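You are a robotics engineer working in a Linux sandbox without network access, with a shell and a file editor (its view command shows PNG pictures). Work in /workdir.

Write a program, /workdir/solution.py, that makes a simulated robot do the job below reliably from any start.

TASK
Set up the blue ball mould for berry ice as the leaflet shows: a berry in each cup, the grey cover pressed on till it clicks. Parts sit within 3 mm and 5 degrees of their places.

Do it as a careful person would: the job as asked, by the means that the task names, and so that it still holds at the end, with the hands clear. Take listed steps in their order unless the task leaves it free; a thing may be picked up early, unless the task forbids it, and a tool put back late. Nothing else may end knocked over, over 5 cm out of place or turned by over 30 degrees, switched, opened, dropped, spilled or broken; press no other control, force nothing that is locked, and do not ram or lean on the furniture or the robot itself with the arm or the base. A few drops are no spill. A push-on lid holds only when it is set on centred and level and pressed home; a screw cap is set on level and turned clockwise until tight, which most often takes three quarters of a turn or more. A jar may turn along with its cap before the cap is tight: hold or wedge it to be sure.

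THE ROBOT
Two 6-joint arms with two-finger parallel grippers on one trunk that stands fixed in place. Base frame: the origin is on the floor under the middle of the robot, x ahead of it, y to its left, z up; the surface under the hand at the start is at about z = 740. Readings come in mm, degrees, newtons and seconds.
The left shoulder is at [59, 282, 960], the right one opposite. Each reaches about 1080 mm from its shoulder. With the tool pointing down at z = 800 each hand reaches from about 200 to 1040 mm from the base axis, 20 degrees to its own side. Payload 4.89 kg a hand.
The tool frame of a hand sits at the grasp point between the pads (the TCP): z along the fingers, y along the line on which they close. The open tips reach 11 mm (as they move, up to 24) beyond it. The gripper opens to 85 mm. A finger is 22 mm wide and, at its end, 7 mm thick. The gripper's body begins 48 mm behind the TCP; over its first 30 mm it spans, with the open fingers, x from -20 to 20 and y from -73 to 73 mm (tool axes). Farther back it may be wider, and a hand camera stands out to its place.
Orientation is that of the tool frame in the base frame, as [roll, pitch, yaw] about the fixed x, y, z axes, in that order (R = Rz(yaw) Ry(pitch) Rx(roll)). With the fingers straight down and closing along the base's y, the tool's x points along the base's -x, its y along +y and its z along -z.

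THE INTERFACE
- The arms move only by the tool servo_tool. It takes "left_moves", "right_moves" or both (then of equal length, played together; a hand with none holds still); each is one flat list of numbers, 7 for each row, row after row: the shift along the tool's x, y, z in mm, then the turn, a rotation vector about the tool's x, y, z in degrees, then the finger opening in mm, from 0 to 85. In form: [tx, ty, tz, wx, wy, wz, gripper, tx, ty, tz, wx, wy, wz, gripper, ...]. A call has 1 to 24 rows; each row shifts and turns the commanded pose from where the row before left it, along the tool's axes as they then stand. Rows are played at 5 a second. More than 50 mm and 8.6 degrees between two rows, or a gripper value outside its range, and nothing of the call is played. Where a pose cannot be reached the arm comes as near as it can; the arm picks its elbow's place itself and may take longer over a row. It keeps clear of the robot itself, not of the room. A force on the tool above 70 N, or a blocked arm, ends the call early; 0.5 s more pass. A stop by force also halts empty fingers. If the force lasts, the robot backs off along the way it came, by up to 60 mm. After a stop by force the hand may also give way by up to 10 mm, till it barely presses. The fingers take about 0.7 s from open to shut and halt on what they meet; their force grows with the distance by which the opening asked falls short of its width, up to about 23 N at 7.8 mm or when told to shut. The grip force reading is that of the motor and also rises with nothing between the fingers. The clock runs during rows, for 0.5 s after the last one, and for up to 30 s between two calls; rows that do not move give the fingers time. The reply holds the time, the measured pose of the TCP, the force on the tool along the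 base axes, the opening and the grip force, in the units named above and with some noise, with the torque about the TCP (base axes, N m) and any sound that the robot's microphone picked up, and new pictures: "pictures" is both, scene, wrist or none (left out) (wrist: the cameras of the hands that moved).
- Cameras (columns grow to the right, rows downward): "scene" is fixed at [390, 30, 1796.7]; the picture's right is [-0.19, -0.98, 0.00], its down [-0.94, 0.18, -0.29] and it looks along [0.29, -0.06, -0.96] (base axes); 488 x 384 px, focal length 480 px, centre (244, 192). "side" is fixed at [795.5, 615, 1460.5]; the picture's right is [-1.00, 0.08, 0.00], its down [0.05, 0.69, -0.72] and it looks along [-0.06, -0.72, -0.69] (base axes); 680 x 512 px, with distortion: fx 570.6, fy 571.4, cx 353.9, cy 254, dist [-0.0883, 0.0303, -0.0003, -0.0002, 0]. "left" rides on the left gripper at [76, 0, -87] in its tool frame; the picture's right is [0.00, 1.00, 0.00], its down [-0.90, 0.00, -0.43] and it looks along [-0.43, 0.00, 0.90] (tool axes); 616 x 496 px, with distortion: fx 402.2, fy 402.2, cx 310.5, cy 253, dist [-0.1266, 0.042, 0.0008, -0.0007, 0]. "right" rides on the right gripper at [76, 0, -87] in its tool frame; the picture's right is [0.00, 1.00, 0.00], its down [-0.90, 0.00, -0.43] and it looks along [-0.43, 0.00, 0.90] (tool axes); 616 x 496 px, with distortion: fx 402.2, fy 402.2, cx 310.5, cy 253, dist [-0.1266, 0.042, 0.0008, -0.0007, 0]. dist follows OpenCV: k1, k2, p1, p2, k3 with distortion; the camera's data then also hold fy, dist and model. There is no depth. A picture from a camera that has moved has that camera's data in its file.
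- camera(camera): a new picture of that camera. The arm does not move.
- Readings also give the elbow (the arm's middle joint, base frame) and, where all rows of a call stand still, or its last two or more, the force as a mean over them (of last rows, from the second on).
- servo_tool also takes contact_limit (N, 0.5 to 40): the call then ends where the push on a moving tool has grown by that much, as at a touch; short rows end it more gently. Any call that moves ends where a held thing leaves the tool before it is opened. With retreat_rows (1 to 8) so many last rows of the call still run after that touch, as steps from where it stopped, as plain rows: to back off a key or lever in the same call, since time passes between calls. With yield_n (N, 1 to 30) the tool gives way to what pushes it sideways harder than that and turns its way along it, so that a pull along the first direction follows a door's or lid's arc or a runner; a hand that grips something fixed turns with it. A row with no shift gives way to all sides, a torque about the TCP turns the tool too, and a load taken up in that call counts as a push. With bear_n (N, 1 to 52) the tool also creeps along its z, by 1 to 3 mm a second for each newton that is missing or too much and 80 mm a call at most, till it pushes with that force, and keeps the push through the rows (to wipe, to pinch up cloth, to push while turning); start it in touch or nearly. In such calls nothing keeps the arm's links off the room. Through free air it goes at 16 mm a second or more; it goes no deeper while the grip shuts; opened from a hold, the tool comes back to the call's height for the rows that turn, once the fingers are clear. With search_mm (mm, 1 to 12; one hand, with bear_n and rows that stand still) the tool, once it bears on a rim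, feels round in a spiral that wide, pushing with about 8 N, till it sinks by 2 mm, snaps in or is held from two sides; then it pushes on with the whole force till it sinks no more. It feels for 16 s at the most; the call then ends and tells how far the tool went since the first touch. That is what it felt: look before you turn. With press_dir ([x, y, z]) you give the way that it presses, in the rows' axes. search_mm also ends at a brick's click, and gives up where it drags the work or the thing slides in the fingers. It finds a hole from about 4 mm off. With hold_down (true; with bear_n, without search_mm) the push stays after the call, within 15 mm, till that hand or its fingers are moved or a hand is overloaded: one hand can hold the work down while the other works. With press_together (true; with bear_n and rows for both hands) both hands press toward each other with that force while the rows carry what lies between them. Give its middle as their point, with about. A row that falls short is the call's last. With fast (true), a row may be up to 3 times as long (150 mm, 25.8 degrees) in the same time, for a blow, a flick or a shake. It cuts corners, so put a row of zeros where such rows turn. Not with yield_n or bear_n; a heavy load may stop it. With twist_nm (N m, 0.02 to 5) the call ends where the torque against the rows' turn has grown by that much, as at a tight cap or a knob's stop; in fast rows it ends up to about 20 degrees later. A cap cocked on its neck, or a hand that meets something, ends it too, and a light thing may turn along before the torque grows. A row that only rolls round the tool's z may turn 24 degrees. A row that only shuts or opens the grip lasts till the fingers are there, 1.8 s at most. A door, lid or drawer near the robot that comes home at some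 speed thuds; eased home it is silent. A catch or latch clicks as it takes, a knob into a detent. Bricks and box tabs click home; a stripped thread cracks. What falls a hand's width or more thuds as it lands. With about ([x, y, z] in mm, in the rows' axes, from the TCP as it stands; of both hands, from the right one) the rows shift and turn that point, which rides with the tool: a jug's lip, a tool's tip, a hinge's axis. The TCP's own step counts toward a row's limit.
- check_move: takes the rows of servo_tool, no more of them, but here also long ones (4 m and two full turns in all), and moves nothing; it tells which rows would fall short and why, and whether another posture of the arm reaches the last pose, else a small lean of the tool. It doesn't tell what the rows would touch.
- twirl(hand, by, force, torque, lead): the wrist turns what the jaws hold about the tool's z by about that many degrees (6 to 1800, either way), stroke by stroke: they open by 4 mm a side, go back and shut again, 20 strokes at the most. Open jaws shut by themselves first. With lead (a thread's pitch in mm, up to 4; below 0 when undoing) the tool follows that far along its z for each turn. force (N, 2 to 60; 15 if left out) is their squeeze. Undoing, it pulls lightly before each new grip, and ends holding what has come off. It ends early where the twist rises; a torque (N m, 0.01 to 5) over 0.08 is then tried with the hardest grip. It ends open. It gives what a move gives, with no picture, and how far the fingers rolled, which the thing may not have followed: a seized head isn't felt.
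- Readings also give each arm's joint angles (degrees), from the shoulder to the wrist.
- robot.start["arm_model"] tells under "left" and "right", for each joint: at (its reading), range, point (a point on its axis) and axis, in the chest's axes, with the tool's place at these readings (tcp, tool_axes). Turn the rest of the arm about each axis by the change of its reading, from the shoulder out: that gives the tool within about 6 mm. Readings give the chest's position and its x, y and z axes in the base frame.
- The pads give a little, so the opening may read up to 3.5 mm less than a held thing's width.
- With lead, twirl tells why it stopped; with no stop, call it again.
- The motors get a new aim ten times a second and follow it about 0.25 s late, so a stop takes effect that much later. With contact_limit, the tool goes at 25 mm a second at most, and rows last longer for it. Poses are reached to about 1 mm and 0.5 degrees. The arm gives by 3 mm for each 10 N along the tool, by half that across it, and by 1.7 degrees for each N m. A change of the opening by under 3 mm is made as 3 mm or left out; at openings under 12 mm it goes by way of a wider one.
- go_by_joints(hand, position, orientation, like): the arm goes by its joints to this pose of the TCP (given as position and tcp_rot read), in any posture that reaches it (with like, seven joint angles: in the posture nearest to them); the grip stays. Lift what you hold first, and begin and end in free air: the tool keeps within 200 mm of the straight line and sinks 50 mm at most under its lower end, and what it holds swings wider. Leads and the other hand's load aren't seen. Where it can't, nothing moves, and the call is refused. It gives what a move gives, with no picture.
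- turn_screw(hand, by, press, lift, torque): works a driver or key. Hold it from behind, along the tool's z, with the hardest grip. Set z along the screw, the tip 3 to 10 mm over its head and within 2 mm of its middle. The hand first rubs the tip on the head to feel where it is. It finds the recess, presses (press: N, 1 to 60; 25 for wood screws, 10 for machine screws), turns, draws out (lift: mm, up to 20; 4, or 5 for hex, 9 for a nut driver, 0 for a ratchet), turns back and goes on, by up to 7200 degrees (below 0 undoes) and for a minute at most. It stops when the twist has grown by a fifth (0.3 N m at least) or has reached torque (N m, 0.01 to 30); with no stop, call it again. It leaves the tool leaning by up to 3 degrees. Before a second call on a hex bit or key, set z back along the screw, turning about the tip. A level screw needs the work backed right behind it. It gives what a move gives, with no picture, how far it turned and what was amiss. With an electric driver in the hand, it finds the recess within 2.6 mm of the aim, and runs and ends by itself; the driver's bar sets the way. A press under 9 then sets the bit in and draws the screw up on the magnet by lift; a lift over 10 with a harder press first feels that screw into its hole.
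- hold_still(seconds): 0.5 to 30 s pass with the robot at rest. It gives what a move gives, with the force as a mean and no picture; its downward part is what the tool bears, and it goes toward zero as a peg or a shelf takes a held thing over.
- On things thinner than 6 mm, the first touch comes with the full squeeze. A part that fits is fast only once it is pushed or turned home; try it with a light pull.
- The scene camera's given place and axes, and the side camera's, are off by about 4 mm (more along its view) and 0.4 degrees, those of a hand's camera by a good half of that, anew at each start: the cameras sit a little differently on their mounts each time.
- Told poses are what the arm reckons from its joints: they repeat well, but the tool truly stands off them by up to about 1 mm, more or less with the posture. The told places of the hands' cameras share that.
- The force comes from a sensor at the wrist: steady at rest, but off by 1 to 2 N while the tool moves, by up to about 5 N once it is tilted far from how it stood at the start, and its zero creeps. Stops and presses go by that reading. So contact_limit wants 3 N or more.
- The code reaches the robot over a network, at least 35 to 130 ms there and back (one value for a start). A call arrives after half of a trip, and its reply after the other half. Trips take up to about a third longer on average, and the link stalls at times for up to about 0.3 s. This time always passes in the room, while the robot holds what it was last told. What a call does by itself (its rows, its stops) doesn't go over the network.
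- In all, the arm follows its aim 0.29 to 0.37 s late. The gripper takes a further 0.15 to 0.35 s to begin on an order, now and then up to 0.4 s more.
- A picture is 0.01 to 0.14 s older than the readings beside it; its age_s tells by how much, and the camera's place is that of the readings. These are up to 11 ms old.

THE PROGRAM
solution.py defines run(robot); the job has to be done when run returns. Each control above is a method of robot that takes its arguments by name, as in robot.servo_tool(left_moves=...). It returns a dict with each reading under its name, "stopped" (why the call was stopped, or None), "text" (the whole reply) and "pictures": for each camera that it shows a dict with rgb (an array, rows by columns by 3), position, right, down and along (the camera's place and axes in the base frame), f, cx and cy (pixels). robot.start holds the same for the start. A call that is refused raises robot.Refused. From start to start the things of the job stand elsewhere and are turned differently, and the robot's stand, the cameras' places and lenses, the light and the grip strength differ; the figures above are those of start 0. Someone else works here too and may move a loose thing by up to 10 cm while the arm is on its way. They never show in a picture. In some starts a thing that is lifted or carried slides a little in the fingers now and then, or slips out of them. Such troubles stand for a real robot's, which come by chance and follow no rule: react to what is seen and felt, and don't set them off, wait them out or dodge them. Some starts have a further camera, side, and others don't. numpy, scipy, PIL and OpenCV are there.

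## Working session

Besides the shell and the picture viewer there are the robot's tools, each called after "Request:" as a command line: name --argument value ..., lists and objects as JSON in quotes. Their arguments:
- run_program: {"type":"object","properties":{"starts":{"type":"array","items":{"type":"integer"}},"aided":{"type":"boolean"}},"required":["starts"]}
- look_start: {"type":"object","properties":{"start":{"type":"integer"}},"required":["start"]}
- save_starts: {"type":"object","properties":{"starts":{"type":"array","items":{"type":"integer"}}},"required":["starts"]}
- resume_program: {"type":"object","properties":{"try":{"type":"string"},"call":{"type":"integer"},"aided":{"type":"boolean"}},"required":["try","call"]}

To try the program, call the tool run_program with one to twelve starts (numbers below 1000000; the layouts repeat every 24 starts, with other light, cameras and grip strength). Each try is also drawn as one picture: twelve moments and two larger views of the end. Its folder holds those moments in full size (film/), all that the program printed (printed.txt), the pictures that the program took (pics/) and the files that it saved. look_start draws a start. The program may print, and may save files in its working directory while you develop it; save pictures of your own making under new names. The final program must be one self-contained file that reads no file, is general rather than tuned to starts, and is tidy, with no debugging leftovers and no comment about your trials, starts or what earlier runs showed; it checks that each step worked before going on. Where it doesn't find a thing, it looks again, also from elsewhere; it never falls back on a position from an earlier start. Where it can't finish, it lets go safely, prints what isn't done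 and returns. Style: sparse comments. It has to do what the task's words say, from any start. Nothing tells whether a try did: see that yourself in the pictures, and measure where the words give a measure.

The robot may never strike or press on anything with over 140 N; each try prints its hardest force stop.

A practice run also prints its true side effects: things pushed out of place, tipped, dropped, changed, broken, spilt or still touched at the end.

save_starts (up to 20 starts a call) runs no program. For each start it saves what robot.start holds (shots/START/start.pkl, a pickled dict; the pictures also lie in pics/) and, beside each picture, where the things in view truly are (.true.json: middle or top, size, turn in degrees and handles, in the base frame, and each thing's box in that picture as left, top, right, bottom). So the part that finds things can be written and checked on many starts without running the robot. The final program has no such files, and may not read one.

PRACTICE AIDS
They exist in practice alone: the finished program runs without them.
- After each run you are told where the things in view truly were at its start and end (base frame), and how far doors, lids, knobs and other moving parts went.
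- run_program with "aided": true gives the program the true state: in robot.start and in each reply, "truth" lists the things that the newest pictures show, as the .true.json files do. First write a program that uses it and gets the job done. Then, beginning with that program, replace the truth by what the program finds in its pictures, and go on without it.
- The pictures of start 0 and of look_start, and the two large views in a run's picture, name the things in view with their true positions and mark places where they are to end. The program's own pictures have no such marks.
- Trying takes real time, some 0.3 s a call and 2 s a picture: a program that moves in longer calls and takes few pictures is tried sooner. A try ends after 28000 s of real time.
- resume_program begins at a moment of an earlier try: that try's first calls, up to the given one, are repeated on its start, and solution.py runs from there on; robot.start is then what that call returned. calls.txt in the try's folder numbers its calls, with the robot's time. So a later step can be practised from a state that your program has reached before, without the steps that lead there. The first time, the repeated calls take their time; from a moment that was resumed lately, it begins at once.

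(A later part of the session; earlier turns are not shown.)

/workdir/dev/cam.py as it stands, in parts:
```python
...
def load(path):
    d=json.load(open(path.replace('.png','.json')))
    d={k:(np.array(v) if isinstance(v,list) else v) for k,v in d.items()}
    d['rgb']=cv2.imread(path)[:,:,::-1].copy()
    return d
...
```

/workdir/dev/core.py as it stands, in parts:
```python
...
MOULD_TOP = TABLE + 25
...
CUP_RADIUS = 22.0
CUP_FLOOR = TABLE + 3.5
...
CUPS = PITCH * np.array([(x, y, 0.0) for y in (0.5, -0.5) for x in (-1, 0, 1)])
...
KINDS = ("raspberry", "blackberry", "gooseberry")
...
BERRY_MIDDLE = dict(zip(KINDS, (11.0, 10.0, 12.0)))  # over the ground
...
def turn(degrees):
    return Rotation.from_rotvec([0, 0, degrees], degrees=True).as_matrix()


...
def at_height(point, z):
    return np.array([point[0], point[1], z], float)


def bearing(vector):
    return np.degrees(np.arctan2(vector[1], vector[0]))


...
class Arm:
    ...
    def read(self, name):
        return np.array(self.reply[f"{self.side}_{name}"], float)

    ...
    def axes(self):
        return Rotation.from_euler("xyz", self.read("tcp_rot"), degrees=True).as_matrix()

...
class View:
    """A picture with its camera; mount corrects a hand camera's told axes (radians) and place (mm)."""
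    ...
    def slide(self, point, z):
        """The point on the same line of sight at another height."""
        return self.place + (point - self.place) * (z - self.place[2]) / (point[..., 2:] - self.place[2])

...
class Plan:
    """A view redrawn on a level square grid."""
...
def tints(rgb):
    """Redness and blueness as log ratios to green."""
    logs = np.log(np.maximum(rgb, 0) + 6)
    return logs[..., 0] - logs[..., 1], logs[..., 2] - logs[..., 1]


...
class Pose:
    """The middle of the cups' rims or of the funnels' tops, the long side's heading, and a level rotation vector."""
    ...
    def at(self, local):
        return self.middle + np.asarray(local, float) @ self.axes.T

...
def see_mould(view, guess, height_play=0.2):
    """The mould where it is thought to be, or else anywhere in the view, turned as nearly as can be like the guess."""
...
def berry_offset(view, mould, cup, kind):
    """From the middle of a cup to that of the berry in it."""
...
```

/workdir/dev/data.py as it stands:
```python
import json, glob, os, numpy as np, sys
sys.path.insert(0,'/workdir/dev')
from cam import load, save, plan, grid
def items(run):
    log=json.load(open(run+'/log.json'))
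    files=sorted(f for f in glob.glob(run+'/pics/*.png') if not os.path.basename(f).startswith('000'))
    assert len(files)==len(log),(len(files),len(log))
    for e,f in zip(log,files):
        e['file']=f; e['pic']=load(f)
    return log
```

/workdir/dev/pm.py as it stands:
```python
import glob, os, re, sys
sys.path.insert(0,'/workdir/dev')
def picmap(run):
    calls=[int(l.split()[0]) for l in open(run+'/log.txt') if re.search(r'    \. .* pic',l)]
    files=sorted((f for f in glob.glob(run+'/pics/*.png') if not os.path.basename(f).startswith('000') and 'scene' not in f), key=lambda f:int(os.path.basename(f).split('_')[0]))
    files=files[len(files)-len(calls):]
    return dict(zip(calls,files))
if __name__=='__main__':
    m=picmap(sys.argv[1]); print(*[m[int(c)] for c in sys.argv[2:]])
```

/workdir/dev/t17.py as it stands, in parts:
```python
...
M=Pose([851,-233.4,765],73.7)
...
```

```bash
cd /workdir && cat dev/vis.py dev/vis3.py && cat dev/x16.py && cat dev/t32.py dev/t34.py dev/t36.py
```

```text
class View:
    """A picture with its camera; mount corrects a hand camera's told axes (radians) and place (mm)."""

    def __init__(self, picture, mount=np.zeros(6), hand=None):
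        self.picture = picture
        left, _, right = np.linalg.svd([picture["right"], picture["down"], picture["along"]])
        self.axes = Rotation.from_rotvec(mount[:3]).as_matrix() @ left @ right
        self.place = picture["position"] + mount[3:] @ self.axes
        self.lens = np.array([[picture["f"], 0, picture["cx"]],
                              [0, picture.get("fy", picture["f"]), picture["cy"]], [0, 0, 1]], float)
        self.dist = np.array(picture.get("dist", np.zeros(5)), float)
        self.rgb = np.asarray(picture["rgb"], np.float32)
        self.white = np.percentile(self.rgb[::8, ::8].max(-1), 85)
        self.free = np.ones(self.rgb.shape[:2], np.uint8)
        if hand is not None:
            self.hide_fingers(*hand)

    def hide_fingers(self, position, axes, width):
        tip, inner = tip_reach(width), width / 2
        pad = [(12, inner - 2, tip + 1), (12, inner + 9, tip + 1), (12, inner - 2, tip - 42), (12, inner + 19, tip - 25)]
        link = [(16, inner, tip - 38), (16, inner + 23, tip - 33), (16, inner / 2, -60), (16, inner + 42, -48)]
        for part in (pad, link):
            for side in (1, -1):
                corners = np.array([(sign * x, side * y, z) for x, y, z in part for sign in (1, -1)])
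                pixels = self.project(position + corners @ axes.T)
                cv2.fillConvexPoly(self.free, cv2.convexHull(pixels.astype(np.int32)), 0)

    def project(self, points):
        q = (points - self.place) @ self.axes.T
        x, y = np.moveaxis(q[..., :2] / np.maximum(q[..., 2:], 1e-3), -1, 0)
        k1, k2, p1, p2, k3 = self.dist
        r = np.minimum(x * x + y * y, 2.0)
        gain = 1 + r * (k1 + r * (k2 + r * k3))
        bent = np.stack([x * gain + 2 * p1 * x * y + p2 * (r + 2 * x * x),
                         y * gain + p1 * (r + 2 * y * y) + 2 * p2 * x * y], -1)
        return np.clip(bent * np.diag(self.lens)[:2] + self.lens[:2, 2], -5000, 5000)

    def slide(self, point, z):
        """The point on the same line of sight at another height."""
        return self.place + (point - self.place) * (z - self.place[2]) / (point[..., 2:] - self.place[2])

    def sample(self, points, image=None):
        """Values of the picture at a 2-D array of points, and which of the points it shows."""
        pixels = self.project(points).astype(np.float32)
        values = cv2.remap(self.rgb if image is None else image, pixels, None, cv2.INTER_LINEAR,
                           borderMode=cv2.BORDER_REPLICATE)
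        return values, cv2.remap(self.free, pixels, None, cv2.INTER_NEAREST) > 0


class Plan:
    """A view redrawn on a level square grid."""

    def __init__(self, view, centre, half, cell):
        self.cell = cell
        steps = np.arange(-half, half + cell / 2, cell)
        self.points = centre + np.stack([*np.meshgrid(steps, steps), np.zeros((len(steps),) * 2)], -1)
        self.rgb, self.seen = view.sample(self.points)
        self.seen &= (self.points[..., 0] > WORK_AREA[0]) & (self.points[..., 0] < WORK_AREA[1])

    def around(self, half):
        steps = np.arange(-int(half / self.cell), int(half / self.cell) + 1) * self.cell
        return np.meshgrid(steps, steps)


def correlate(image, kernel):
    return cv2.filter2D(image.astype(np.float32), -1, kernel.astype(np.float32), borderType=cv2.BORDER_CONSTANT)


def tints(rgb):
    """Redness and blueness as log ratios to green."""
    logs = np.log(np.maximum(rgb, 0) + 6)
    return logs[..., 0] - logs[..., 1], logs[..., 2] - logs[..., 1]


def is_blue(rgb):
    red, blue = tints(rgb)
    return (blue - red > 0.55) & (blue > 0.1)


def circle(count):
    angles = np.arange(count) * 2 * np.pi / count
    return np.stack([np.cos(angles), np.sin(angles), 0 * angles], -1)


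class Pose:
    """The middle of the cups' rims or of the funnels' tops, the long side's heading, and a level rotation vector."""

    def __init__(self, middle, yaw, tilt=(0.0, 0.0)):
        self.middle, self.yaw, self.tilt = np.array(middle, float), yaw, np.array(tilt, float)
        self.axes = Rotation.from_rotvec([*tilt, 0], degrees=True).as_matrix() @ turn(yaw)

    def at(self, local):
        return self.middle + np.asarray(local, float) @ self.axes.T

    def local(self, points):
        return (points - self.middle) @ self.axes

    def covers(self, points, size=1.0):
        local = self.local(points)
        return outline_size(local[..., 0], local[..., 1]) < size

    def differs(self, other):
        """The largest shift of a cup between the two poses, the half turn aside."""
        turned = np.radians(abs(wrap(self.yaw - other.yaw, 180)))
        return apart(self.middle, other.middle) + turned * np.linalg.norm(CUPS[0])


def outline_size(x, y):
    """1 on the outline of the mould's top, less inside."""
    return ((np.abs(x) / MOULD_HALF[0]) ** 5 + (np.abs(y) / MOULD_HALF[1]) ** 5) ** 0.2


def cup_distances(mould, points):
    return np.linalg.norm((mould.local(points)[..., None, :] - CUPS)[..., :2], axis=-1)


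def spot_mould(view, near, half):
    plan = Plan(view, at_height(near, MOULD_TOP), half, 2.5)
    blue = is_blue(plan.rgb) & plan.seen
    if blue.sum() * plan.cell ** 2 < 4000:
        return None
    top = blue & (plan.rgb[..., 2] > 0.68 * np.percentile(plan.rgb[..., 2][blue], 80))
    x, y = plan.around(110)
    best = (0.0, None)
    for yaw in range(0, 180, 4):
        local = np.stack([x, y, 0 * x], -1) @ turn(yaw)
        size = outline_size(local[..., 0], local[..., 1])
        cups = cup_distances(Pose((0, 0, 0), 0), local).min(-1) < CUP_RADIUS
        face, border = (size < 1) & ~cups, (size > 1) & (size < 1.2)
        score = (correlate(top, face / face.sum() - cups / cups.sum() - border / border.sum() / 2)
                 + correlate(blue, cups / cups.sum() - border / border.sum()) / 2)
        peak = np.unravel_index(score.argmax(), score.shape)
        if score[peak] > best[0]:
            best = (score[peak], Pose(plan.points[peak], yaw))
    return best[1] if best[0] > 0.45 else None


def rim_points(view, pose, play):
    """Where the cups' dark insides end, near their expected rims, and the cup of each such point."""
    radii = CUP_RADIUS + np.arange(-play - 1, play + 1.01, 0.25)
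    rays = np.tile(circle(36), (len(CUPS), 1))
    cup = np.repeat(np.arange(len(CUPS)), 36)
    rgb, seen = view.sample(pose.at(CUPS[cup, None] + rays[:, None] * radii[:, None]))
    level = cv2.GaussianBlur(rgb[..., 2], (9, 1), 1.5)
    rise = (level[:, 8:] - level[:, :-8]) * is_blue(rgb)[:, 8:]
    rows, peak = np.arange(len(rise)), rise.argmax(1)
    good = seen.all(1) & (rise[rows, peak] > 0.12 * level[rows, peak + 8] + 3)
    near_peak = np.abs(np.arange(rise.shape[1]) - peak[:, None]) < 6
    weight = np.maximum(rise - 0.6 * rise[rows, peak, None], 0) * near_peak
    radius = (weight * radii[4:-4]).sum(1) / (weight.sum(1) + 1e-9)
    return pose.at(CUPS[cup] + rays * radius[:, None])[good], cup[good]


def fit_mould(view, pose, height_play=0.2):
    """The pose that fits the cups' rims near a guess, or None where too little of them agrees."""
    for play in (6, 3, 2):
        points, cup = rim_points(view, pose, play)
        if len(points) < 40:
            return None

        def misses(p):
            rims = np.linalg.norm(view.slide(points, p[2]) - Pose(p[:3], p[3]).at(CUPS[cup]), axis=1) - CUP_RADIUS
            return np.append(rims, 0.2 * (p[2] - MOULD_TOP) / height_play)

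        fit = least_squares(misses, [*pose.middle, pose.yaw], loss="soft_l1", f_scale=play / 8)
        pose = Pose(fit.x[:3], fit.x[3])
    agrees = np.abs(fit.fun[:-1]) < 1.0
    cups_seen = (np.bincount(cup[agrees], minlength=len(CUPS)) >= 14).sum()
    fits = agrees.mean() > 0.7 and cups_seen >= 2 and abs(pose.middle[2] - MOULD_TOP) < 14
    return pose if fits and outline_match(view, pose) > 0.8 else None


def outline_match(view, pose):
    """The blue share of the mould's face less that of the table round it."""
    plan = Plan(view, pose.middle, 150, 2.5)
    face = pose.covers(plan.points, 0.95) & (cup_distances(pose, plan.points).min(-1) > CUP_RADIUS + 2)
    body = pose.covers(plan.points, 1.05) | pose.covers(view.slide(plan.points, TABLE), 1.05)
    face, border = face & plan.seen, pose.covers(plan.points, 1.6) & ~body & plan.seen
    blue = is_blue(plan.rgb)
    return (blue & face).sum() / (face.sum() + 1) - (blue & border).sum() / (border.sum() + 1)


def see_mould(view, guess, height_play=0.2):
    """The mould where it is thought to be, or else anywhere in the view, turned as nearly as can be like the guess."""
    pose = fit_mould(view, guess, height_play)
    if pose is None:
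        rough = spot_mould(view, guess.middle, 280)
        pose = rough and fit_mould(view, rough, height_play)
    return pose and Pose(view.slide(pose.middle, MOULD_TOP), guess.yaw + wrap(pose.yaw - guess.yaw, 180))


def solve_mount(views, marks, shape, z):
    """The camera's mount error, and the largest miss, from where several views put the marks of one level shape."""
    pixels = np.array([view.project(mark) for view, mark in zip(views, marks)])
    middle, side = marks[0].mean(axis=0), marks[0][-1] - marks[0][0]
    yaw = bearing(side) - bearing(shape[-1] - shape[0])
    scales = np.array([np.linalg.norm(middle - view.place) / view.lens[0, 0] for view in views])

    def misses(p):
        points = Pose([p[6], p[7], z], yaw + p[8]).at(shape)
        seen = np.array([View(view.picture, p[:6]).project(points) for view in views])
        return np.append((seen - pixels) * scales[:, None, None], [*(0.3 * p[:6] / MOUNT_SPREAD), 0.01 * p[8]])

    fit = least_squares(misses, [0, 0, 0, 0, 0, 0, *middle[:2], 0], x_scale="jac")
    return fit.x[:6], np.abs(fit.fun[:-7]).max()


def spot_cover(view, near, half, avoid=None):
    """The clear cover shows only by its edges: looks for its rings, six times over."""
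    cell = max(1.0, half / 260)
    domes = 0
    for radius, height in COVER_RINGS[:2]:
        plan = Plan(view, near + height * UP, half, cell)
        grey = cv2.GaussianBlur(np.log(plan.rgb.sum(-1) + 20), None, 0.6)
        slope = (np.gradient(grey, axis=1) + 1j * np.gradient(grey, axis=0)) / cell
        grain = slope ** 2 / (np.abs(slope) ** 2 + 0.03 ** 2) * plan.seen
        x, y = plan.around(radius + 5)
        ring = np.exp(-0.5 * ((np.hypot(x, y) - radius) / 1.5) ** 2)
        ring = ring / ring.sum() * np.exp(2j * np.arctan2(y, x))
        domes = domes + np.clip(correlate(grain.real, ring.real) + correlate(grain.imag, ring.imag), 0, 0.5) / 2
    if avoid is not None:
        domes[avoid.covers(view.slide(plan.points, MOULD_TOP))] = 0
    best = (0.0, None)
    for yaw in range(0, 180, 2):
        shifts = np.round(CUPS @ turn(yaw).T / cell).astype(int)
        score = sum(np.roll(domes, (-dy, -dx), axis=(0, 1)) for dx, dy, _ in shifts) / len(CUPS)
        peak = np.unravel_index(score.argmax(), score.shape)
        if score[peak] > best[0]:
            best = (score[peak], Pose(plan.points[peak], yaw))
    return best[1] if best[0] > 0.1 else None


def ring_scores(view, pose):
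    """For each ring of each dome, how well the picture's edges run along it, and how much of it is seen."""
    radius, height = np.array(COVER_RINGS).T[:, :, None, None, None]
    rays = circle(48)[:, None]
    radii = radius + np.arange(-1.5, 1.6, 0.5)[:, None]
    points = pose.at(CUPS[:, None, None, None] + rays * radii + height * UP)
    rgb, seen = view.sample(points.reshape(-1, points.shape[-2], 3))
    grey, seen = np.log(rgb.sum(-1) + 20).reshape(points.shape[:-1]), seen.reshape(points.shape[:-1])
    across = np.gradient(grey, 0.5, axis=-1)
    along = (np.roll(grey, 1, axis=-2) - np.roll(grey, -1, axis=-2)) / (radii[..., 0] * 4 * np.pi / 48)
    weight = seen * np.hanning(9)[1:-1] / (48 * 4)
    return ((across ** 2 - along ** 2) / (across ** 2 + along ** 2 + 0.05 ** 2) * weight).sum((-2, -1)), weight.sum((-2, -1))


def refine_cover(view, pose, rises):
    def moved(p):
        middle = view.slide(pose.middle + at_height(p, 0), pose.middle[2] + 3 * p[2])
        return Pose(middle, pose.yaw + p[3], pose.tilt + 2 * p[4:])

    def misfit(p):
        return 0.004 * np.linalg.norm(p[4:]) - ring_scores(view, moved(p))[0].mean()

    def descend(p):
        simplex = p + np.vstack([np.zeros(6), 1.5 * np.eye(6)])
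        return minimize(misfit, p, method="Nelder-Mead", options={"initial_simplex": simplex, "xatol": 0.05})

    best = min((descend(np.array([0, 0, rise / 3, 0, 0, 0])) for rise in rises), key=lambda fit: fit.fun)
    return moved(descend(best.x).x)


def fit_cover(view, guess):
    """The pose that fits the cover's rings near a guess, which may be a dome out; None where they don't show."""
    pose = refine_cover(view, guess, (-6, 0, 6))
    others = [Pose(pose.at(PITCH * heading(way)), pose.yaw, pose.tilt) for way in (0, 90, 180, 270)]
    others += [Pose(pose.at(PITCH / 2 ** 0.5 * heading(way)), pose.yaw + 90, pose.tilt) for way in (45, 135, 225, 315)]
    other = max(others, key=lambda other: ring_scores(view, other)[0].mean())
    if ring_scores(view, other)[0].mean() > ring_scores(view, pose)[0].mean() + 0.03:
        pose = refine_cover(view, other, (0,))
    scores, seen = (values[:, :2] for values in ring_scores(view, pose))
    rings_show, domes_show = scores.sum(0) > 0.3 * seen.sum(0), scores.sum(1) > 0.2 * seen.sum(1) - 0.03
    return pose if seen.mean() > 0.5 and rings_show.all() and domes_show.all() else None


def slide(self, cup, goal, extra):
    arm, offset = self.right, self.offsets[cup]
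    way = (goal - offset) / np.linalg.norm(goal - offset)
    end = goal + extra * way
    opening = BERRY_WIDTH[self.contents[cup]] + 1 - 1.4 * np.clip(max(np.linalg.norm(offset), np.linalg.norm(end)), 2.8, 7)
    if self.hover(cup, bearing(way) + 90, opening):
        rim = self.mould.at(CUPS[cup])
        arm.go(tips_at(rim + offset + 7 * UP, arm.axes, opening), within=1)
        arm.feel(tips_at(rim + offset - 9 * UP, arm.axes, opening))
        p = arm.position - 1.5 * UP
        arm.play(arm.rows([(p, arm.axes), (at_height(tips_at(rim + end, arm.axes, opening), p[2]), arm.axes)], 1) + arm.still(2))
        arm.go(arm.position + 25 * UP)
Job.slide = slide

def run(robot):
    job = Job(robot)
    job.right.opening = min(job.right.width, 85)
    job.calibrate()
    rng = np.random.default_rng(1)
    job.inspect()
    for cup in (3, 1, 4, 0, 2, 3, 1, 4, 3, 5):
        s = f"{cup}{RECIPE[cup][0]} {job.offsets[cup][:2]}"
        if cup in (0, 2, 5): job.slide(cup, 4 * heading(rng.uniform(0, 360)), 0)
        else: job.roll(cup, heading(rng.uniform(0, 360)))
        job.inspect(); s += f" perturbed {job.offsets[cup][:2]} ax{wrap(job.grip_yaws[cup]-bearing(job.offsets[cup]),180):.0f}"
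        for n in range(5):
            if np.linalg.norm(job.offsets[cup]) < 1.8: break
            job.slide(cup, 0 * UP, 2.5 if n or cup in (1, 4) else 0.5)
            job.inspect(); s += f" > {job.offsets[cup][:2]}"
        print(s)
import re,glob,numpy as np,sys
np.set_printoptions(precision=2,suppress=True,linewidth=200)
allr={}
for r in sorted(sum((glob.glob(f'runs/{n}_*') for n in sys.argv[1:]),[])):
    per={}
    for l in open(r+'/log.txt'):
        if 'INSPECT' in l:
            for c,k,a,b,t in re.findall(r'(\d)([rbg]) \[([^\]]*)\] T\[([^\]]*)\]t(\d+)',l):
                d=np.array(b.split(),float)-np.array(a.split(),float)
                if abs(d).max()<5: per.setdefault((c,k,int(t)>30),[]).append(d)
    m={k:np.mean(v,0) for k,v in per.items()}
    for k,v in m.items(): allr.setdefault(k[1:],[]).append(v)
    print(r,np.mean(list(m.values()),0),np.std(list(m.values()),0))
for k,v in allr.items(): print(k,len(v),np.mean(v,0),np.std(v,0))
from t3 import *
import pickle
D=pickle.load(open('/tmp/offs.pkl','rb'))
def est(view,mould,cup,kind):
    rim = mould.at(CUPS[cup])
    plan = Plan(view, at_height(rim, CUP_FLOOR + BERRY_MIDDLE[kind]), CUP_RADIUS, 0.5)
    red, green, blue = np.moveaxis(cv2.GaussianBlur(plan.rgb, None, 2), -1, 0)
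    inside = np.linalg.norm(view.slide(plan.points, MOULD_TOP) - rim, axis=-1) < CUP_RADIUS
    colour = green - blue if kind == "gooseberry" else red - green
    out=[]
    for top in (0.15,0.3,0.6,2):
        weight = near = np.clip(colour / max(np.percentile(colour[inside], 88), 1), 1e-6, top) * inside
        for _ in range(5):
            middle = np.average(plan.points, axis=(0, 1), weights=near)
            near = weight * (np.linalg.norm(plan.points - middle, axis=-1) < 13)
        out.append((middle-rim)[:2])
    return out
R={k:[] for k in KINDS}; cache={}
for r,f,mount,mid,yaw,c,k,T in D:
    v=cache.get(f) or cache.setdefault(f,View(load(f),mount))
    R[k].append(T-np.array(est(v,Pose(mid,yaw),c,k)))
for k,e in R.items():
    e=np.array(e); print(k,len(e))
    for i in range(4): print('  ',i,e[:,i].mean(0),e[:,i].std(0))
    for g in (1,2,3):
        x=e[:,2]+g*(e[:,2]-e[:,3]); print('   extrap',g,x.mean(0),x.std(0))
from t3 import *
import re,glob
from pm import picmap
A=[];B=[]
for r in sorted(glob.glob('runs/030_*')):
    m=picmap(r); L=open(r+'/log.txt').read().split('\n')
    mount=np.array(re.search(r'solve_mount\(\) -> \[\[([^\]]*)\]','\n'.join(L))[1].split(),float)
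    views=[];cnt=0
    for l in L:
        k=re.search(r'cup_contents\(V(\d+),P\(\[([^\]]*)\],([-\d.]+).*-> \[(.*)\]',l)
        if k: views.append(k)
        if 'INSPECT' in l:
            if len(views)==3 and cnt<8:
                cnt+=1; O=[]
                for k in views:
                    v=View(load(m[int(k[1])]),mount); M=see_mould(v,Pose(np.array(k[2].split(),float),float(k[3])))
                    O.append((bearing(v.axes[0]),{c:berry_offset(v,M,c,kk)[:2] for c,kk in enumerate(k[4].split(',')) if kk in KINDS}))
                for c in O[0][1]:
                    for y,o in O[1:]:
                        if c in o and np.linalg.norm(o[c])<3.5:
                            A.append((turn(y)-turn(O[0][0]))[:2,:2]); B.append((o[c]-O[0][1][c],RECIPE[c]))
            views=[]
for kind in KINDS:
    a=np.vstack([x for x,b in zip(A,B) if b[1]==kind] or [np.eye(2)]); b=np.concatenate([b[0] for b in B if b[1]==kind] or [np.zeros(2)])
    x=np.linalg.lstsq(a,b,rcond=None)[0]; print(kind,len(b)//2,'bias in camera frame (right, right+90)',x,'rms before',b.std(),'after',(b-a@x).std())
```

```bash
cd /workdir && cat dev/debug.py dev/x12.py dev/x13.py dev/show.sh; ls runs | tail -30
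```

```text
import functools, time as _time, traceback
np.set_printoptions(precision=1, suppress=True, linewidth=200)
_LOG = []
_T = {}
_N = [0, 0.0]
def _fmt(v):
    if isinstance(v, Pose): return f"P({np.round(v.middle,1)},{v.yaw:.1f},{np.round(v.tilt,1)})"
    if isinstance(v, View): return f"V{v.n}"
    if isinstance(v, Arm): return v.side
    if isinstance(v, np.ndarray):
        if v.shape == (3, 3):
            y, l = split_attitude(v); return f"A({y:.0f},{np.linalg.norm(l):.0f})"
        return str(np.round(v, 1)) if v.size < 10 else '#'
    if isinstance(v, (list, tuple)): return '[' + ','.join(_fmt(x) for x in v) + ']'
    if isinstance(v, (float, np.floating)): return f"{v:.2f}"
    if isinstance(v, Job): return ''
    return str(v)
def _log(s): _LOG.append(f"{_N[0]:3d} {_N[1]:6.1f} {s}")
def _wrap(owner, name, args=True):
    f = owner[name] if isinstance(owner, dict) else getattr(owner, name)
    @functools.wraps(f)
    def g(*a, **k):
        r = f(*a, **k)
        _log(f"{name}({','.join(_fmt(x) for x in a) if args else ''}) -> {_fmt(r)}")
        return r
    if isinstance(owner, dict): owner[name] = g
    else: setattr(owner, name, g)
_vi = View.__init__
def _vinit(self, *a, **k): _vi(self, *a, **k); self.n = _N[0]
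View.__init__ = _vinit
for _n in ('see_mould', 'cup_contents', 'ground_under', 'free_spot', 'berries_show', 'long_axis', 'fit_cover', 'spot_cover', 'spot_mould'): _wrap(globals(), _n)
_wrap(globals(), 'solve_mount', False); _wrap(globals(), 'best_grasp', False)
for _n in ('loose_berries', 'pick', 'pinch_in_cup', 'roll', 'fetch', 'take_out', 'press_cover', 'cover_is_seated'): _wrap(Job, _n)
_wrap(Arm, 'feel')
_J = []
_ji = Job.__init__
def _jinit(self, r): _ji(self, r); _J.append(self)
Job.__init__ = _jinit
_ins = Job.inspect
def _inspect(self):
    _ins(self); T = self.right.reply.get('truth') or []; M = [t for t in T if 'mould' in t['name']]; s = ''
    for cup, k in enumerate(self.contents):
        if k in KINDS:
            s += f" | {cup}{k[0]} {self.offsets[cup][:2]}"
            B = [t for t in T if k in t['name']]
            if M and B:
                P = Pose(at_height(M[0]['centre'], 765), M[0]['yaw'] + wrap(self.mould.yaw - M[0]['yaw'] + 90) // 180 * 180); P = Pose(P.middle, self.mould.yaw + wrap(M[0]['yaw'] - self.mould.yaw, 180))
                t = min(B, key=lambda t: apart(t['centre'], P.at(CUPS[cup]))); s += f" T{(np.array(t['centre']) - P.at(CUPS[cup]))[:2]}t{t['tilt']}"
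    _log('INSPECT' + s + (f' SHARED {self.shared}' if self.shared else ''))
Job.inspect = _inspect
class _Robot:
    def __init__(self, r):
        self.r, self.start, self.Refused = r, r.start, r.Refused
        self.note(r.start)
    def note(self, reply):
        _N[1] = reply.get('t', 0)
        for t in reply.get('truth') or []:
            old = _T.setdefault(t['name'], [])
            if not any(np.linalg.norm(np.subtract(t['centre'], o)) < 2.5 for o in old):
                old.append(t['centre']); _log(f"  TRUTH {t['name']} {t['centre']} yaw {t['yaw']} tilt {t['tilt']}")
    def camera(self, **k):
        r = self.r.camera(**k); _N[0] += 1; self.note(r); return r
    def servo_tool(self, **k):
        r = self.r.servo_tool(**k); _N[0] += 1; self.note(r)
        s = 'left' if 'left_moves' in k else 'right'
        m = k[s + '_moves']; held = ''
        if m[-1] == 12 and r[s + '_grip_width'] > 15 and r.get('truth'):
            P = np.array(r[s + '_position']); A = Rotation.from_euler('xyz', r[s + '_tcp_rot'], degrees=True).as_matrix()
            B = [t for t in r['truth'] if 'frozen' in t['name'] or 'dome' in t['name']]
            if B: t = min(B, key=lambda t: np.linalg.norm(t['centre'] - P)); held = f" HELD {(t['centre'] - P) @ A} t{t['tilt']}"
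        _log(f"    . {s[0]} n{len(m)//7} g{m[-1]:.0f} {np.array(r[s+'_position'])} w{r[s+'_grip_width']:.1f} gf{r[s+'_gripper_force']:.0f} F{np.array(r[s+'_ft_force'])}"
             + held + (' pic' if r.get('pictures') else '') + (f" HEARD {r['heard']}" if r.get('heard') else '') + (f" STOP {r['stopped'][:110]}" if r['stopped'] else ''))
        return r
_run = run
def run(robot):
    try:
        _run(_Robot(robot))
    except Exception:
        print(traceback.format_exc()[-900:])
    finally:
        open('log.txt', 'w').write('\n'.join(_LOG) + '\n')
        print('nudges', _J[0].nudges if _J else None, end=' ')
        print('events', *[l.split()[0] + ':' + ('LEFT' + l.split()[5] if 'left the tool' in l else l[l.index('STOP' if 'STOP' in l else 'HEARD'):][:70]) for l in _LOG if 'HEARD' in l or ('STOP' in l and 'changed by as much' not in l)][:14])


_carry, _plain = Job.carry, run
def run(robot):
    rng = np.random.default_rng(int(robot.start['right_position'][0] * 10)); left = [7]
    def carry(self, arm, point, axes):
        if left[0] and arm.holds() and self.mould.covers(point) and rng.random() < 0.55:
            left[0] -= 1
            rows = arm.rows([(tips_at(at_height(point, MOULD_TOP + 23), axes, arm.width), axes)], 40)
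            k = max(0, len(rows) - int(rng.integers(2, 7)))
            for row in rows[k:]: row[6] = 28
            arm.play(rows); arm.set_opening(SHUT); _log(f"DROP at row {k} of {len(rows)}")
            return False
        return _carry(self, arm, point, axes)
    Job.carry = carry; Job.close = lambda self: None
    _plain(robot)


def run(robot):
    job = Job(robot)
    job.right.opening = min(job.right.width, 85)
    job.calibrate()
    for _ in range(16):
        job.inspect()
        amiss = [c for c in range(6) if job.is_amiss(c)]
        if not amiss: break
        job.put_right(amiss[0])
grep -v -E "see_mould|cup_contents|long_axis|g85|loose_b|spot_m|solve_m| 0 +[0-9.]+ +TRUTH" $1/log.txt | sed -E 's/ +/ /g; s/STOP stopped in row . \(right hand\)//; s/the force on the tool changed.*/TOUCH/; s/the held thing left.*/LEFT/' | cut -c1-200
029_start11
029_start23
029_start4
030_start15
030_start7
030_start9
031_start15
032_start15
033_start15
034_start7
035_start7
036_start10
036_start11
036_start12
036_start7
036_start8
036_start9
037_start13
037_start14
037_start15
037_start16
037_start17
037_start18
038_start19
038_start20
038_start21
038_start22
038_start23
039_start15
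040_start18
```

```bash
cd /workdir && python3 dev/t36.py; python3 dev/t32.py 036 037 038; grep INSPECT runs/038_start20/log.txt | tail -3; grep -E "see_mould" runs/038_start20/log.txt | tail -3; cat dev/t3.py | head -30; ls -la /tmp/offs.pkl; cat dev/t33.py
```

```text
raspberry 46 bias in camera frame (right, right+90) [-0.02 -0.74] rms before 0.557743209819841 after 0.19953012461908035
blackberry 42 bias in camera frame (right, right+90) [ 0.19 -0.97] rms before 0.7695422360732163 after 0.25663158593397994
gooseberry 4 bias in camera frame (right, right+90) [ 0.04 -1.08] rms before 0.7716074386440221 after 0.10730386902547982
runs/036_start10 [ 0.27 -0.72] [0.67 0.27]
runs/036_start11 [-0.04 -0.93] [0.58 0.36]
runs/036_start12 [ 0.44 -0.68] [0.55 0.44]
runs/036_start7 [ 0.02 -0.69] [0.44 0.24]
runs/036_start8 [ 0.27 -0.58] [0.63 0.4 ]
runs/036_start9 [ 0.2  -0.86] [0.46 0.49]
runs/037_start13 [ 0.92 -0.7 ] [0.45 0.49]
runs/037_start14 [ 0.3  -0.62] [0.34 0.3 ]
runs/037_start15 [ 0.05 -0.55] [0.43 0.34]
runs/037_start16 [ 0.06 -0.93] [0.58 0.59]
runs/037_start17 [ 0.39 -0.27] [0.22 0.47]
runs/037_start18 [ 0.21 -0.4 ] [0.49 0.39]
runs/038_start19 [ 0.34 -0.72] [0.53 0.31]
runs/038_start20 [ 0.11 -0.53] [0.64 0.39]
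runs/038_start21 [ 0.1 -0.8] [0.37 0.34]
runs/038_start22 [ 0.35 -0.67] [0.46 0.41]
runs/038_start23 [ 0.16 -0.83] [0.68 0.64]
('r', False) 33 [ 0.09 -0.55] [0.45 0.42]
('b', True) 34 [ 0.54 -0.73] [0.43 0.36]
('g', False) 32 [ 0.07 -0.79] [0.64 0.53]
('r', True) 1 [-0.31 -0.48] [0. 0.]
('g', True) 2 [ 0.83 -0.16] [0.03 0.14]
115  209.8 INSPECT | 0r [-0.4  0.6] T[-0.2  0.1]t0 | 1b [-0.2  1.2] T[0.8 0.5]t99 | 4b [-1.   0.3] T[0.2 0.5]t99 | 5r [0.2 0.5] T[-0.8 -0.1]t0
131  236.4 INSPECT | 0r [-0.3  0.5] T[-0.2  0.1]t0 | 1b [-0.9  0.8] T[0.8 0.5]t99 | 2g [0.4 0.6] T[-0.2 -0.1]t0 | 4b [-1.   0.4] T[0.2 0.5]t99 | 5r [0.1 0.5] T[-0.8 -0.1]t0
165  297.3 INSPECT | 0r [-0.2  0.8] T[0.2 0. ]t0 | 1b [-0.6  1.1] T[0.2 0.5]t99 | 2g [0.6 0.6] T[ 0.3 -0.9]t0 | 3g [-0.9 -0.1] T[-1.3 -0.1]t0 | 4b [-1.1  0.6] T[-1.2 -0.5]t99 | 5r [0.2 0.4] T[-1.2 -0. ]t0
159  288.4 see_mould(V159,P([ 837.5 -193.3  765. ],6.0,[0. 0.])) -> P([ 837.4 -193.   765. ],6.0,[0. 0.])
165  297.3 see_mould(V165,P([ 837.4 -193.   765. ],6.0,[0. 0.]),0.20) -> P([ 837.2 -193.5  765. ],6.6,[0. 0.])
165  297.3 see_mould(V165,P([ 837.2 -193.5  765. ],6.6,[0. 0.])) -> P([ 837.2 -193.5  765. ],6.6,[0. 0.])
from data import *
from core import *
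import time
np.set_printoptions(precision=2,suppress=True,linewidth=200)
def mkview(e,mount=np.zeros(6)):
    hand=None
    if 'pos' in e: hand=(np.array(e['pos']),Rotation.from_euler('xyz',e['rot'],degrees=True).as_matrix(),e['width'])
    return View(e['pic'],mount,hand)
def tget(e,k): return [t for t in e['truth'] if k in t['name']]
if __name__=='__main__':
  mounts={}
  for s in (2,3,6,8,16,22):
    L=items(f'runs/008_start{s}'); m=tget(L[0],'mould')[0]
    t=time.time(); p=spot_mould(mkview(L[0]),[800,-150],480); print(s,m['centre'],m['yaw'],'scene',p.middle,wrap(p.yaw-m['yaw'],180),time.time()-t)
    vs,ms=[],[]
    es=[e for e in L if e['tag'].startswith('mould')]
    for e in es:
        v=mkview(e); q=spot_mould(v,p.middle,220); f=fit_mould(v,q,20)
        f.yaw=p.yaw+wrap(f.yaw-p.yaw,180)
        if 0: print('   ',q.middle[:2]-m['centre'][:2],wrap(q.yaw-m['yaw'],180),f.middle-at_height(m['centre'],765),round(wrap(f.yaw-m['yaw'],180),2))
        vs.append(v); ms.append(v.slide(f.at(CUPS),765))
    mount,err=solve_mount(vs,ms,CUPS,765); print('  mount',np.degrees(mount[:3]),mount[3:],err); mounts[s]=list(mount)
    for e in es:
        v=mkview(e,mount); f=fit_mould(v,f,20); pts,cup=rim_points(v,f,2)
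        print('   ->',f.middle-at_height(m['centre'],765),round(wrap(f.yaw-m['yaw'],180),2),'r',np.median(np.linalg.norm(pts-f.at(CUPS[cup]),axis=1)),len(pts))
  json.dump(mounts,open('dev/mounts.json','w'))
  ims=[]
  for e in [L[3],L[-1]]:
    v=mkview(e); im=e['pic']['rgb'].copy(); im[v.free==0,0]=150; ims.append(im)
  save('v/a.png',ims,2)
-rw-r--r-- 1 agent agent 26922 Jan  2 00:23 /tmp/offs.pkl
from t3 import *
import re,glob,pickle
from pm import picmap
D=[]
for r in sorted(glob.glob('runs/03[678]_*')):
    m=picmap(r); L=open(r+'/log.txt').read().split('\n')
    mount=np.array(re.search(r'solve_mount\(\) -> \[\[([^\]]*)\]','\n'.join(L))[1].split(),float)
    ins=[i for i,l in enumerate(L) if 'INSPECT' in l][-3:]
    for i in ins:
        n=int(L[i].split()[0]); sm=[l for l in L[:i] if 'see_mould' in l][-1]
        k=re.search(r'-> P\(\[([^\]]*)\],([-\d.]+)',sm)
        v=View(load(m[n]),mount); M=see_mould(v,Pose(np.array(k[1].split(),float),float(k[2])))
        for c,kk,a,b,t in re.findall(r'(\d)([rbg]) \[([^\]]*)\] T\[([^\]]*)\]t(\d+)',L[i]):
            D.append((r,m[n],mount,M.middle,M.yaw,int(c),RECIPE[int(c)],np.array(b.split(),float)))
pickle.dump(D,open('/tmp/offs.pkl','wb')); print(len(D))
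```

```bash
cd /workdir && cat > dev/t37.py <<'E'
from t3 import *
import re,glob,pickle
from pm import picmap
D=[]
for r in sorted(glob.glob('runs/029_*')+glob.glob('runs/030_*')+glob.glob('runs/03[678]_*')):
    try: m=picmap(r); L=open(r+'/log.txt').read().split('\n')
    except Exception as e: print(r,e); continue
    mount=np.array(re.search(r'solve_mount\(\) -> \[\[([^\]]*)\]','\n'.join(L))[1].split(),float)
    views=[]; n=0
    for l in L:
        k=re.search(r'cup_contents\(V(\d+),P\(\[([^\]]*)\],([-\d.]+).*-> \[(.*)\]',l)
        if k: views.append(k)
        if 'INSPECT' in l:
            T={int(c):(kk,np.array(b.split(),float),int(t)) for c,kk,a,b,t in re.findall(r'(\d)([rbg]) \[([^\]]*)\] T\[([^\]]*)\]t(\d+)',l)}
            n+=1
            if len(views)>1 or n%3==0:
              for k in views[-3:]:
                if int(k[1]) not in m: continue
                v=View(load(m[int(k[1])]),mount); M=see_mould(v,Pose(np.array(k[2].split(),float),float(k[3])))
                if not M: continue
                for c,kk in enumerate(k[4].split(',')):
                    if kk in KINDS and c in T and T[c][0]==kk[0] and np.linalg.norm(T[c][1])<4:
                        rim=M.at(CUPS[c]); o=berry_offset(v,M,c,kk)[:2]
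                        D.append((r,m[int(k[1])],mount,M.middle,M.yaw,c,kk,T[c][1],T[c][2],o,(rim-v.place),bearing(v.axes[0])))
            views=[]
pickle.dump(D,open('/tmp/offs2.pkl','wb')); print(len(D))
E
cat dev/pm.py; time python3 dev/t37.py
cat > dev/t38.py <<'E'
from t3 import *
import pickle
D=pickle.load(open('/tmp/offs2.pkl','rb'))
for kind in KINDS:
    E=[d for d in D if d[6]==kind and np.linalg.norm(d[9]-d[7])<3]
    A=[];b=[]
    for d in E:
        s=d[10][:2]/-d[10][2]
        A.append(np.c_[np.eye(2),s,turn(d[11])[:2,:2]]); b.append(d[7]-d[9])
    A=np.vstack(A); b=np.concatenate(b)
    print(kind,len(E),'slant',np.mean([np.linalg.norm(d[10][:2]/d[10][2]) for d in E]),'rms',np.sqrt((b**2).mean()))
    for cols in ([0,1],[2],[0,1,2],[0,1,3,4],[0,1,2,3,4]):
        x=np.linalg.lstsq(A[:,cols],b,rcond=None)[0]; print('  ',cols,x,np.sqrt(((b-A[:,cols]@x)**2).mean()).round(2))
E
python3 dev/t38.py
```

```text
import glob, os, re, sys
sys.path.insert(0,'/workdir/dev')
def picmap(run):
    calls=[int(l.split()[0]) for l in open(run+'/log.txt') if re.search(r'    \. .* pic',l)]
    files=sorted((f for f in glob.glob(run+'/pics/*.png') if not os.path.basename(f).startswith('000') and 'scene' not in f), key=lambda f:int(os.path.basename(f).split('_')[0]))
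    files=files[len(files)-len(calls):]
    return dict(zip(calls,files))
if __name__=='__main__':
    m=picmap(sys.argv[1]); print(*[m[int(c)] for c in sys.argv[2:]])
579
raspberry 284 slant 0.3997757731419368 rms 0.8304978057438354
   [0, 1] [ 0.19 -0.5 ] 0.74
   [2] [-1.08] 0.76
   [0, 1, 2] [ 0.85 -0.39 -2.29] 0.53
   [0, 1, 3, 4] [ 0.8  -0.38  0.03  0.78] 0.66
   [0, 1, 2, 3, 4] [ 0.89 -0.4  -2.22  0.03  0.06] 0.53
blackberry 242 slant 0.3491303934195472 rms 1.0321275307757847
   [0, 1] [ 0.69 -0.85] 0.68
   [2] [-0.28] 1.03
   [0, 1, 2] [ 1.32 -0.69 -2.53] 0.52
   [0, 1, 3, 4] [ 1.34 -0.5  -0.25  0.94] 0.52
   [0, 1, 2, 3, 4] [ 1.34 -0.49 -1.68 -0.25  0.37] 0.5
gooseberry 45 slant 0.4546065936672231 rms 0.9567918090002794
   [0, 1] [-0.18 -0.92] 0.69
   [2] [-1.7] 0.76
   [0, 1, 2] [ 0.87 -0.49 -2.81] 0.47
   [0, 1, 3, 4] [ 0.6  -0.7  -0.04  0.93] 0.61
   [0, 1, 2, 3, 4] [ 0.96 -0.4  -2.58 -0.1   0.23] 0.46
real	0m10.806s
user	0m10.292s
sys	0m0.171s
```

```bash
cd /workdir && cat > dev/t39.py <<'E'
from t3 import *
import pickle
D=pickle.load(open('/tmp/offs2.pkl','rb'))
def est(view,mould,cup,kind):
    rim = mould.at(CUPS[cup])
    plan = Plan(view, at_height(rim, CUP_FLOOR + BERRY_MIDDLE[kind]), CUP_RADIUS, 0.5)
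    rgb=cv2.GaussianBlur(plan.rgb, None, 2)
    red, green, blue = np.moveaxis(rgb, -1, 0)
    inside = np.linalg.norm(view.slide(plan.points, MOULD_TOP) - rim, axis=-1) < CUP_RADIUS
    colour = green - blue if kind == "gooseberry" else red - green
    r,b=tints(rgb); tint = -b if kind=='gooseberry' else r
    def cen(w):
        weight=near=w*inside
        for _ in range(5):
            middle = np.average(plan.points, axis=(0, 1), weights=near)
            near = weight * (np.linalg.norm(plan.points - middle, axis=-1) < 13)
        return (middle-rim)[:2]
    out=[cen(np.clip(colour / max(np.percentile(colour[inside], 88), 1), 1e-6, top)) for top in (0.1,0.3,0.6)]
    lo,hi=np.percentile(tint[inside],(30,88)); t=(tint-lo)/(hi-lo)
    out+=[cen(np.clip(t-a,1e-6,b)) for a,b in ((0.3,0.4),(0.4,0.2),(0.2,0.3),(0.5,0.3))]
    return out
cache={}
for kind in KINDS:
    E=[d for d in D if d[6]==kind and np.linalg.norm(d[9]-d[7])<3]
    A=[];B=[]
    for d in E:
        v=cache.get(d[1]) or cache.setdefault(d[1],View(load(d[1]),d[2]))
        s=d[10][:2]/-d[10][2]
        A.append(np.c_[np.eye(2),s]); B.append((d[7]-np.array(est(v,Pose(d[3],d[4]),d[5],kind))).T)
    A=np.vstack(A); B=np.vstack(B)
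    print(kind)
    for i,b in enumerate(B.T):
        s=f'  {i} raw {np.sqrt((b**2).mean()):.2f}'
        for cols in ([2],[0,1,2]):
            x=np.linalg.lstsq(A[:,cols],b,rcond=None)[0]; s+=f'   {x} {np.sqrt(((b-A[:,cols]@x)**2).mean()):.2f}'
        print(s)
E
python3 dev/t39.py
```

```text
raspberry
  0 raw 0.79   [-0.19] 0.79   [ 0.79 -0.4  -1.29] 0.59
  1 raw 0.76   [-0.68] 0.73   [ 0.8  -0.36 -1.81] 0.52
  2 raw 0.83   [-1.08] 0.76   [ 0.85 -0.39 -2.29] 0.53
  3 raw 0.81   [0.35] 0.81   [ 0.92 -0.44 -0.95] 0.54
  4 raw 0.80   [0.29] 0.79   [ 0.9  -0.42 -0.97] 0.54
  5 raw 1.20   [0.86] 1.17   [ 1.52 -0.67 -1.3 ] 0.65
  6 raw 0.82   [0.36] 0.81   [ 0.92 -0.41 -0.95] 0.56
blackberry
  0 raw 1.13   [1.03] 1.10   [ 1.52 -0.68 -1.61] 0.52
  1 raw 1.04   [0.38] 1.04   [ 1.38 -0.67 -1.99] 0.51
  2 raw 1.03   [-0.28] 1.03   [ 1.32 -0.69 -2.53] 0.52
  3 raw 3.24   [6.29] 2.82   [ 4.57 -1.53 -1.91] 0.78
  4 raw 3.36   [6.44] 2.93   [ 4.77 -1.57 -2.12] 0.82
  5 raw 3.65   [6.5] 3.26   [ 5.14 -1.94 -2.6 ] 0.93
  6 raw 2.36   [4.87] 2.01   [ 3.18 -1.11 -0.81] 0.65
gooseberry
  0 raw 0.75   [-0.79] 0.70   [ 0.76 -0.41 -1.75] 0.47
  1 raw 0.84   [-1.25] 0.72   [ 0.8  -0.44 -2.27] 0.47
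  2 raw 0.96   [-1.7] 0.76   [ 0.87 -0.49 -2.81] 0.47
  3 raw 0.82   [-0.18] 0.81   [ 1.03 -0.46 -1.56] 0.49
  4 raw 0.80   [-0.28] 0.79   [ 0.97 -0.45 -1.56] 0.50
  5 raw 1.02   [0.21] 1.01   [ 1.47 -0.52 -1.85] 0.54
  6 raw 0.81   [-0.01] 0.81   [ 1.01 -0.45 -1.36] 0.50
```

```bash
cd /workdir && cat > dev/t40.py <<'E'
from t3 import *
import re,glob,pickle,os
from pm import picmap
R=[]
for r in sorted(glob.glob('runs/03[678]_*')):
    L=open(r+'/log.txt').read().split('\n')
    t=[l for l in L if 'TRUTH' in l and 'mould' in l][0]
    c=np.array(eval(re.search(r'(\[.*\])',t)[1]))
    i=[i for i,l in enumerate(L) if 'INSPECT' in l][0]
    sm=[l for l in L[:i] if 'see_mould' in l][-1]
    k=re.search(r'-> P\(\[([^\]]*)\],([-\d.]+)',sm)
    d=np.array(k[1].split(),float)[:2]-c[:2]; R.append(d)
    print(r,c,t.split('yaw')[1],k[2],d)
print(np.mean(R,0),np.std(R,0))
E
python3 dev/t40.py; grep TRUTH runs/038_start20/log.txt | head -12; ls shots | head; cat shots/0/pics/*scene*.true.json | head -40
```

```text
runs/036_start10 [731. -71. 753.]  -167.0 tilt 0 13.0 [-0.7 -1. ]
runs/036_start11 [ 789. -116.  753.]  -67.0 tilt 0 -67.5 [-1.  -0.6]
runs/036_start12 [ 879. -118.  753.]  -14.0 tilt 0 -14.2 [ 0.2 -1. ]
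runs/036_start7 [882. -92. 753.]  -164.0 tilt 0 15.5 [0.8 0.3]
runs/036_start8 [ 747. -133.  753.]  160.0 tilt 0 -20.9 [-0.3 -1.5]
runs/036_start9 [ 711. -108.  753.]  98.0 tilt 0 -81.9 [0.5 0.8]
runs/037_start13 [ 857. -115.  753.]  171.0 tilt 0 -8.7 [-0.5 -0.2]
runs/037_start14 [ 676. -149.  753.]  -139.0 tilt 0 41.2 [0.2 0.5]
runs/037_start15 [828. -56. 753.]  -172.0 tilt 0 8.0 [ 0.7 -0.3]
runs/037_start16 [ 909. -167.  753.]  132.0 tilt 0 -47.3 [2. 0.]
runs/037_start17 [ 803. -213.  753.]  -102.0 tilt 0 78.2 [-0.8 -0.5]
runs/037_start18 [ 743. -217.  753.]  165.0 tilt 0 -15.2 [-0.9 -0.5]
runs/038_start19 [ 699. -166.  753.]  73.0 tilt 0 73.3 [0.9 0. ]
runs/038_start20 [ 839. -194.  753.]  -174.0 tilt 0 6.4 [-1.2 -0.1]
runs/038_start21 [ 729. -180.  753.]  12.0 tilt 0 11.8 [1.2 1.9]
runs/038_start22 [ 841. -235.  753.]  -24.0 tilt 0 -23.9 [ 0.8 -1.4]
runs/038_start23 [ 846. -118.  753.]  80.0 tilt 0 79.6 [-0.9  0.2]
[ 0.06 -0.2 ] [0.9  0.81]
  0    0.0   TRUTH blue ball mould [839.0, -194.0, 753.0] yaw -174.0 tilt 0
  0    0.0   TRUTH frozen raspberry [719.0, 80.0, 751.0] yaw -152.0 tilt 0
  0    0.0   TRUTH frozen raspberry [803.0, 143.0, 759.0] yaw 78.0 tilt 0
  0    0.0   TRUTH frozen blackberry [774.0, 32.0, 758.0] yaw 154.0 tilt 99
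  0    0.0   TRUTH frozen blackberry [963.0, 243.0, 758.0] yaw 133.0 tilt 82
  0    0.0   TRUTH frozen gooseberry [721.0, 168.0, 752.0] yaw 59.0 tilt 0
  0    0.0   TRUTH frozen gooseberry [874.0, 178.0, 760.0] yaw 141.0 tilt 0
  0    0.0   TRUTH grey dome cover [812.0, -437.0, 767.0] yaw -100.0 tilt 0
  0    0.0   TRUTH green cover board [812.0, -437.0, 745.0] yaw -100.0 tilt 0
  6   13.6   TRUTH berry ice leaflet [1103.0, -146.0, 873.0] yaw -89.0 tilt 0
  6   13.6   TRUTH white berry board [868.0, 133.0, 745.0] yaw -89.0 tilt 0
 23   43.7   TRUTH frozen raspberry [719.0, 80.0, 787.0] yaw -152.0 tilt 0
0
1
10
11
12
13
14
15
16
17
{"time_s": 0.0, "things": [{"name": "blue ball mould", "centre": [724.0, -139.0, 753.0], "size": [169.0, 118.0, 25.0], "yaw": -151.0, "tilt": 0, "foot_top_z": [740.0, 765.0], "box": [250, 142, 325, 217]}, {"name": "frozen raspberry", "centre": [659.0, 252.0, 759.0], "size": [22.0, 21.0, 22.0], "yaw": -173.0, "tilt": 0, "foot_top_z": [748.0, 770.0], "box": [116, 234, 126, 243]}, {"name": "frozen raspberry", "centre": [659.0, 144.0, 759.0], "size": [22.0, 21.0, 22.0], "yaw": 157.0, "tilt": 0, "foot_top_z": [748.0, 770.0], "box": [164, 225, 174, 234]}, {"name": "frozen blackberry", "centre": [635.0, 248.0, 758.0], "size": [21.0, 20.0, 24.0], "yaw": 168.0, "tilt": 83, "foot_top_z": [744.0, 773.0], "box": [119, 244, 130, 254]}, {"name": "frozen blackberry", "centre": [785.0, 70.0, 758.0], "size": [21.0, 20.0, 24.0], "yaw": -116.0, "tilt": 99, "foot_top_z": [743.0, 773.0], "box": [189, 166, 198, 177]}, {"name": "frozen gooseberry", "centre": [676.0, 50.0, 760.0], "size": [23.0, 22.0, 24.0], "yaw": 79.0, "tilt": 0, "foot_top_z": [748.0, 772.0], "box": [204, 209, 215, 220]}, {"name": "frozen gooseberry", "centre": [646.0, 92.0, 760.0], "size": [23.0, 22.0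, 24.0], "yaw": 77.0, "tilt": 0, "foot_top_z": [748.0, 772.0], "box": [188, 226, 198, 236]}, {"name": "grey dome cover", "centre": [792.0, -439.0, 767.0], "size": [174.0, 122.0, 39.0], "yaw": 88.0, "tilt": 0, "foot_top_z": [748.0, 787.0], "box": [364, 101, 440, 152]}, {"name": "white berry board", "centre": [732.0, 163.0, 745.0], "size": [240.0, 220.0, 11.0], "yaw": -84.0, "tilt": 0, "foot_top_z": [740.0, 751.0], "box": [96, 145, 221, 263]}, {"name": "green cover board", "centre": [759.0, -417.0, 745.0], "size": [240.0, 220.0, 11.0], "yaw": -89.0, "tilt": 0, "foot_top_z": [740.0, 751.0], "box": [336, 96, 460, 180]}]}
```

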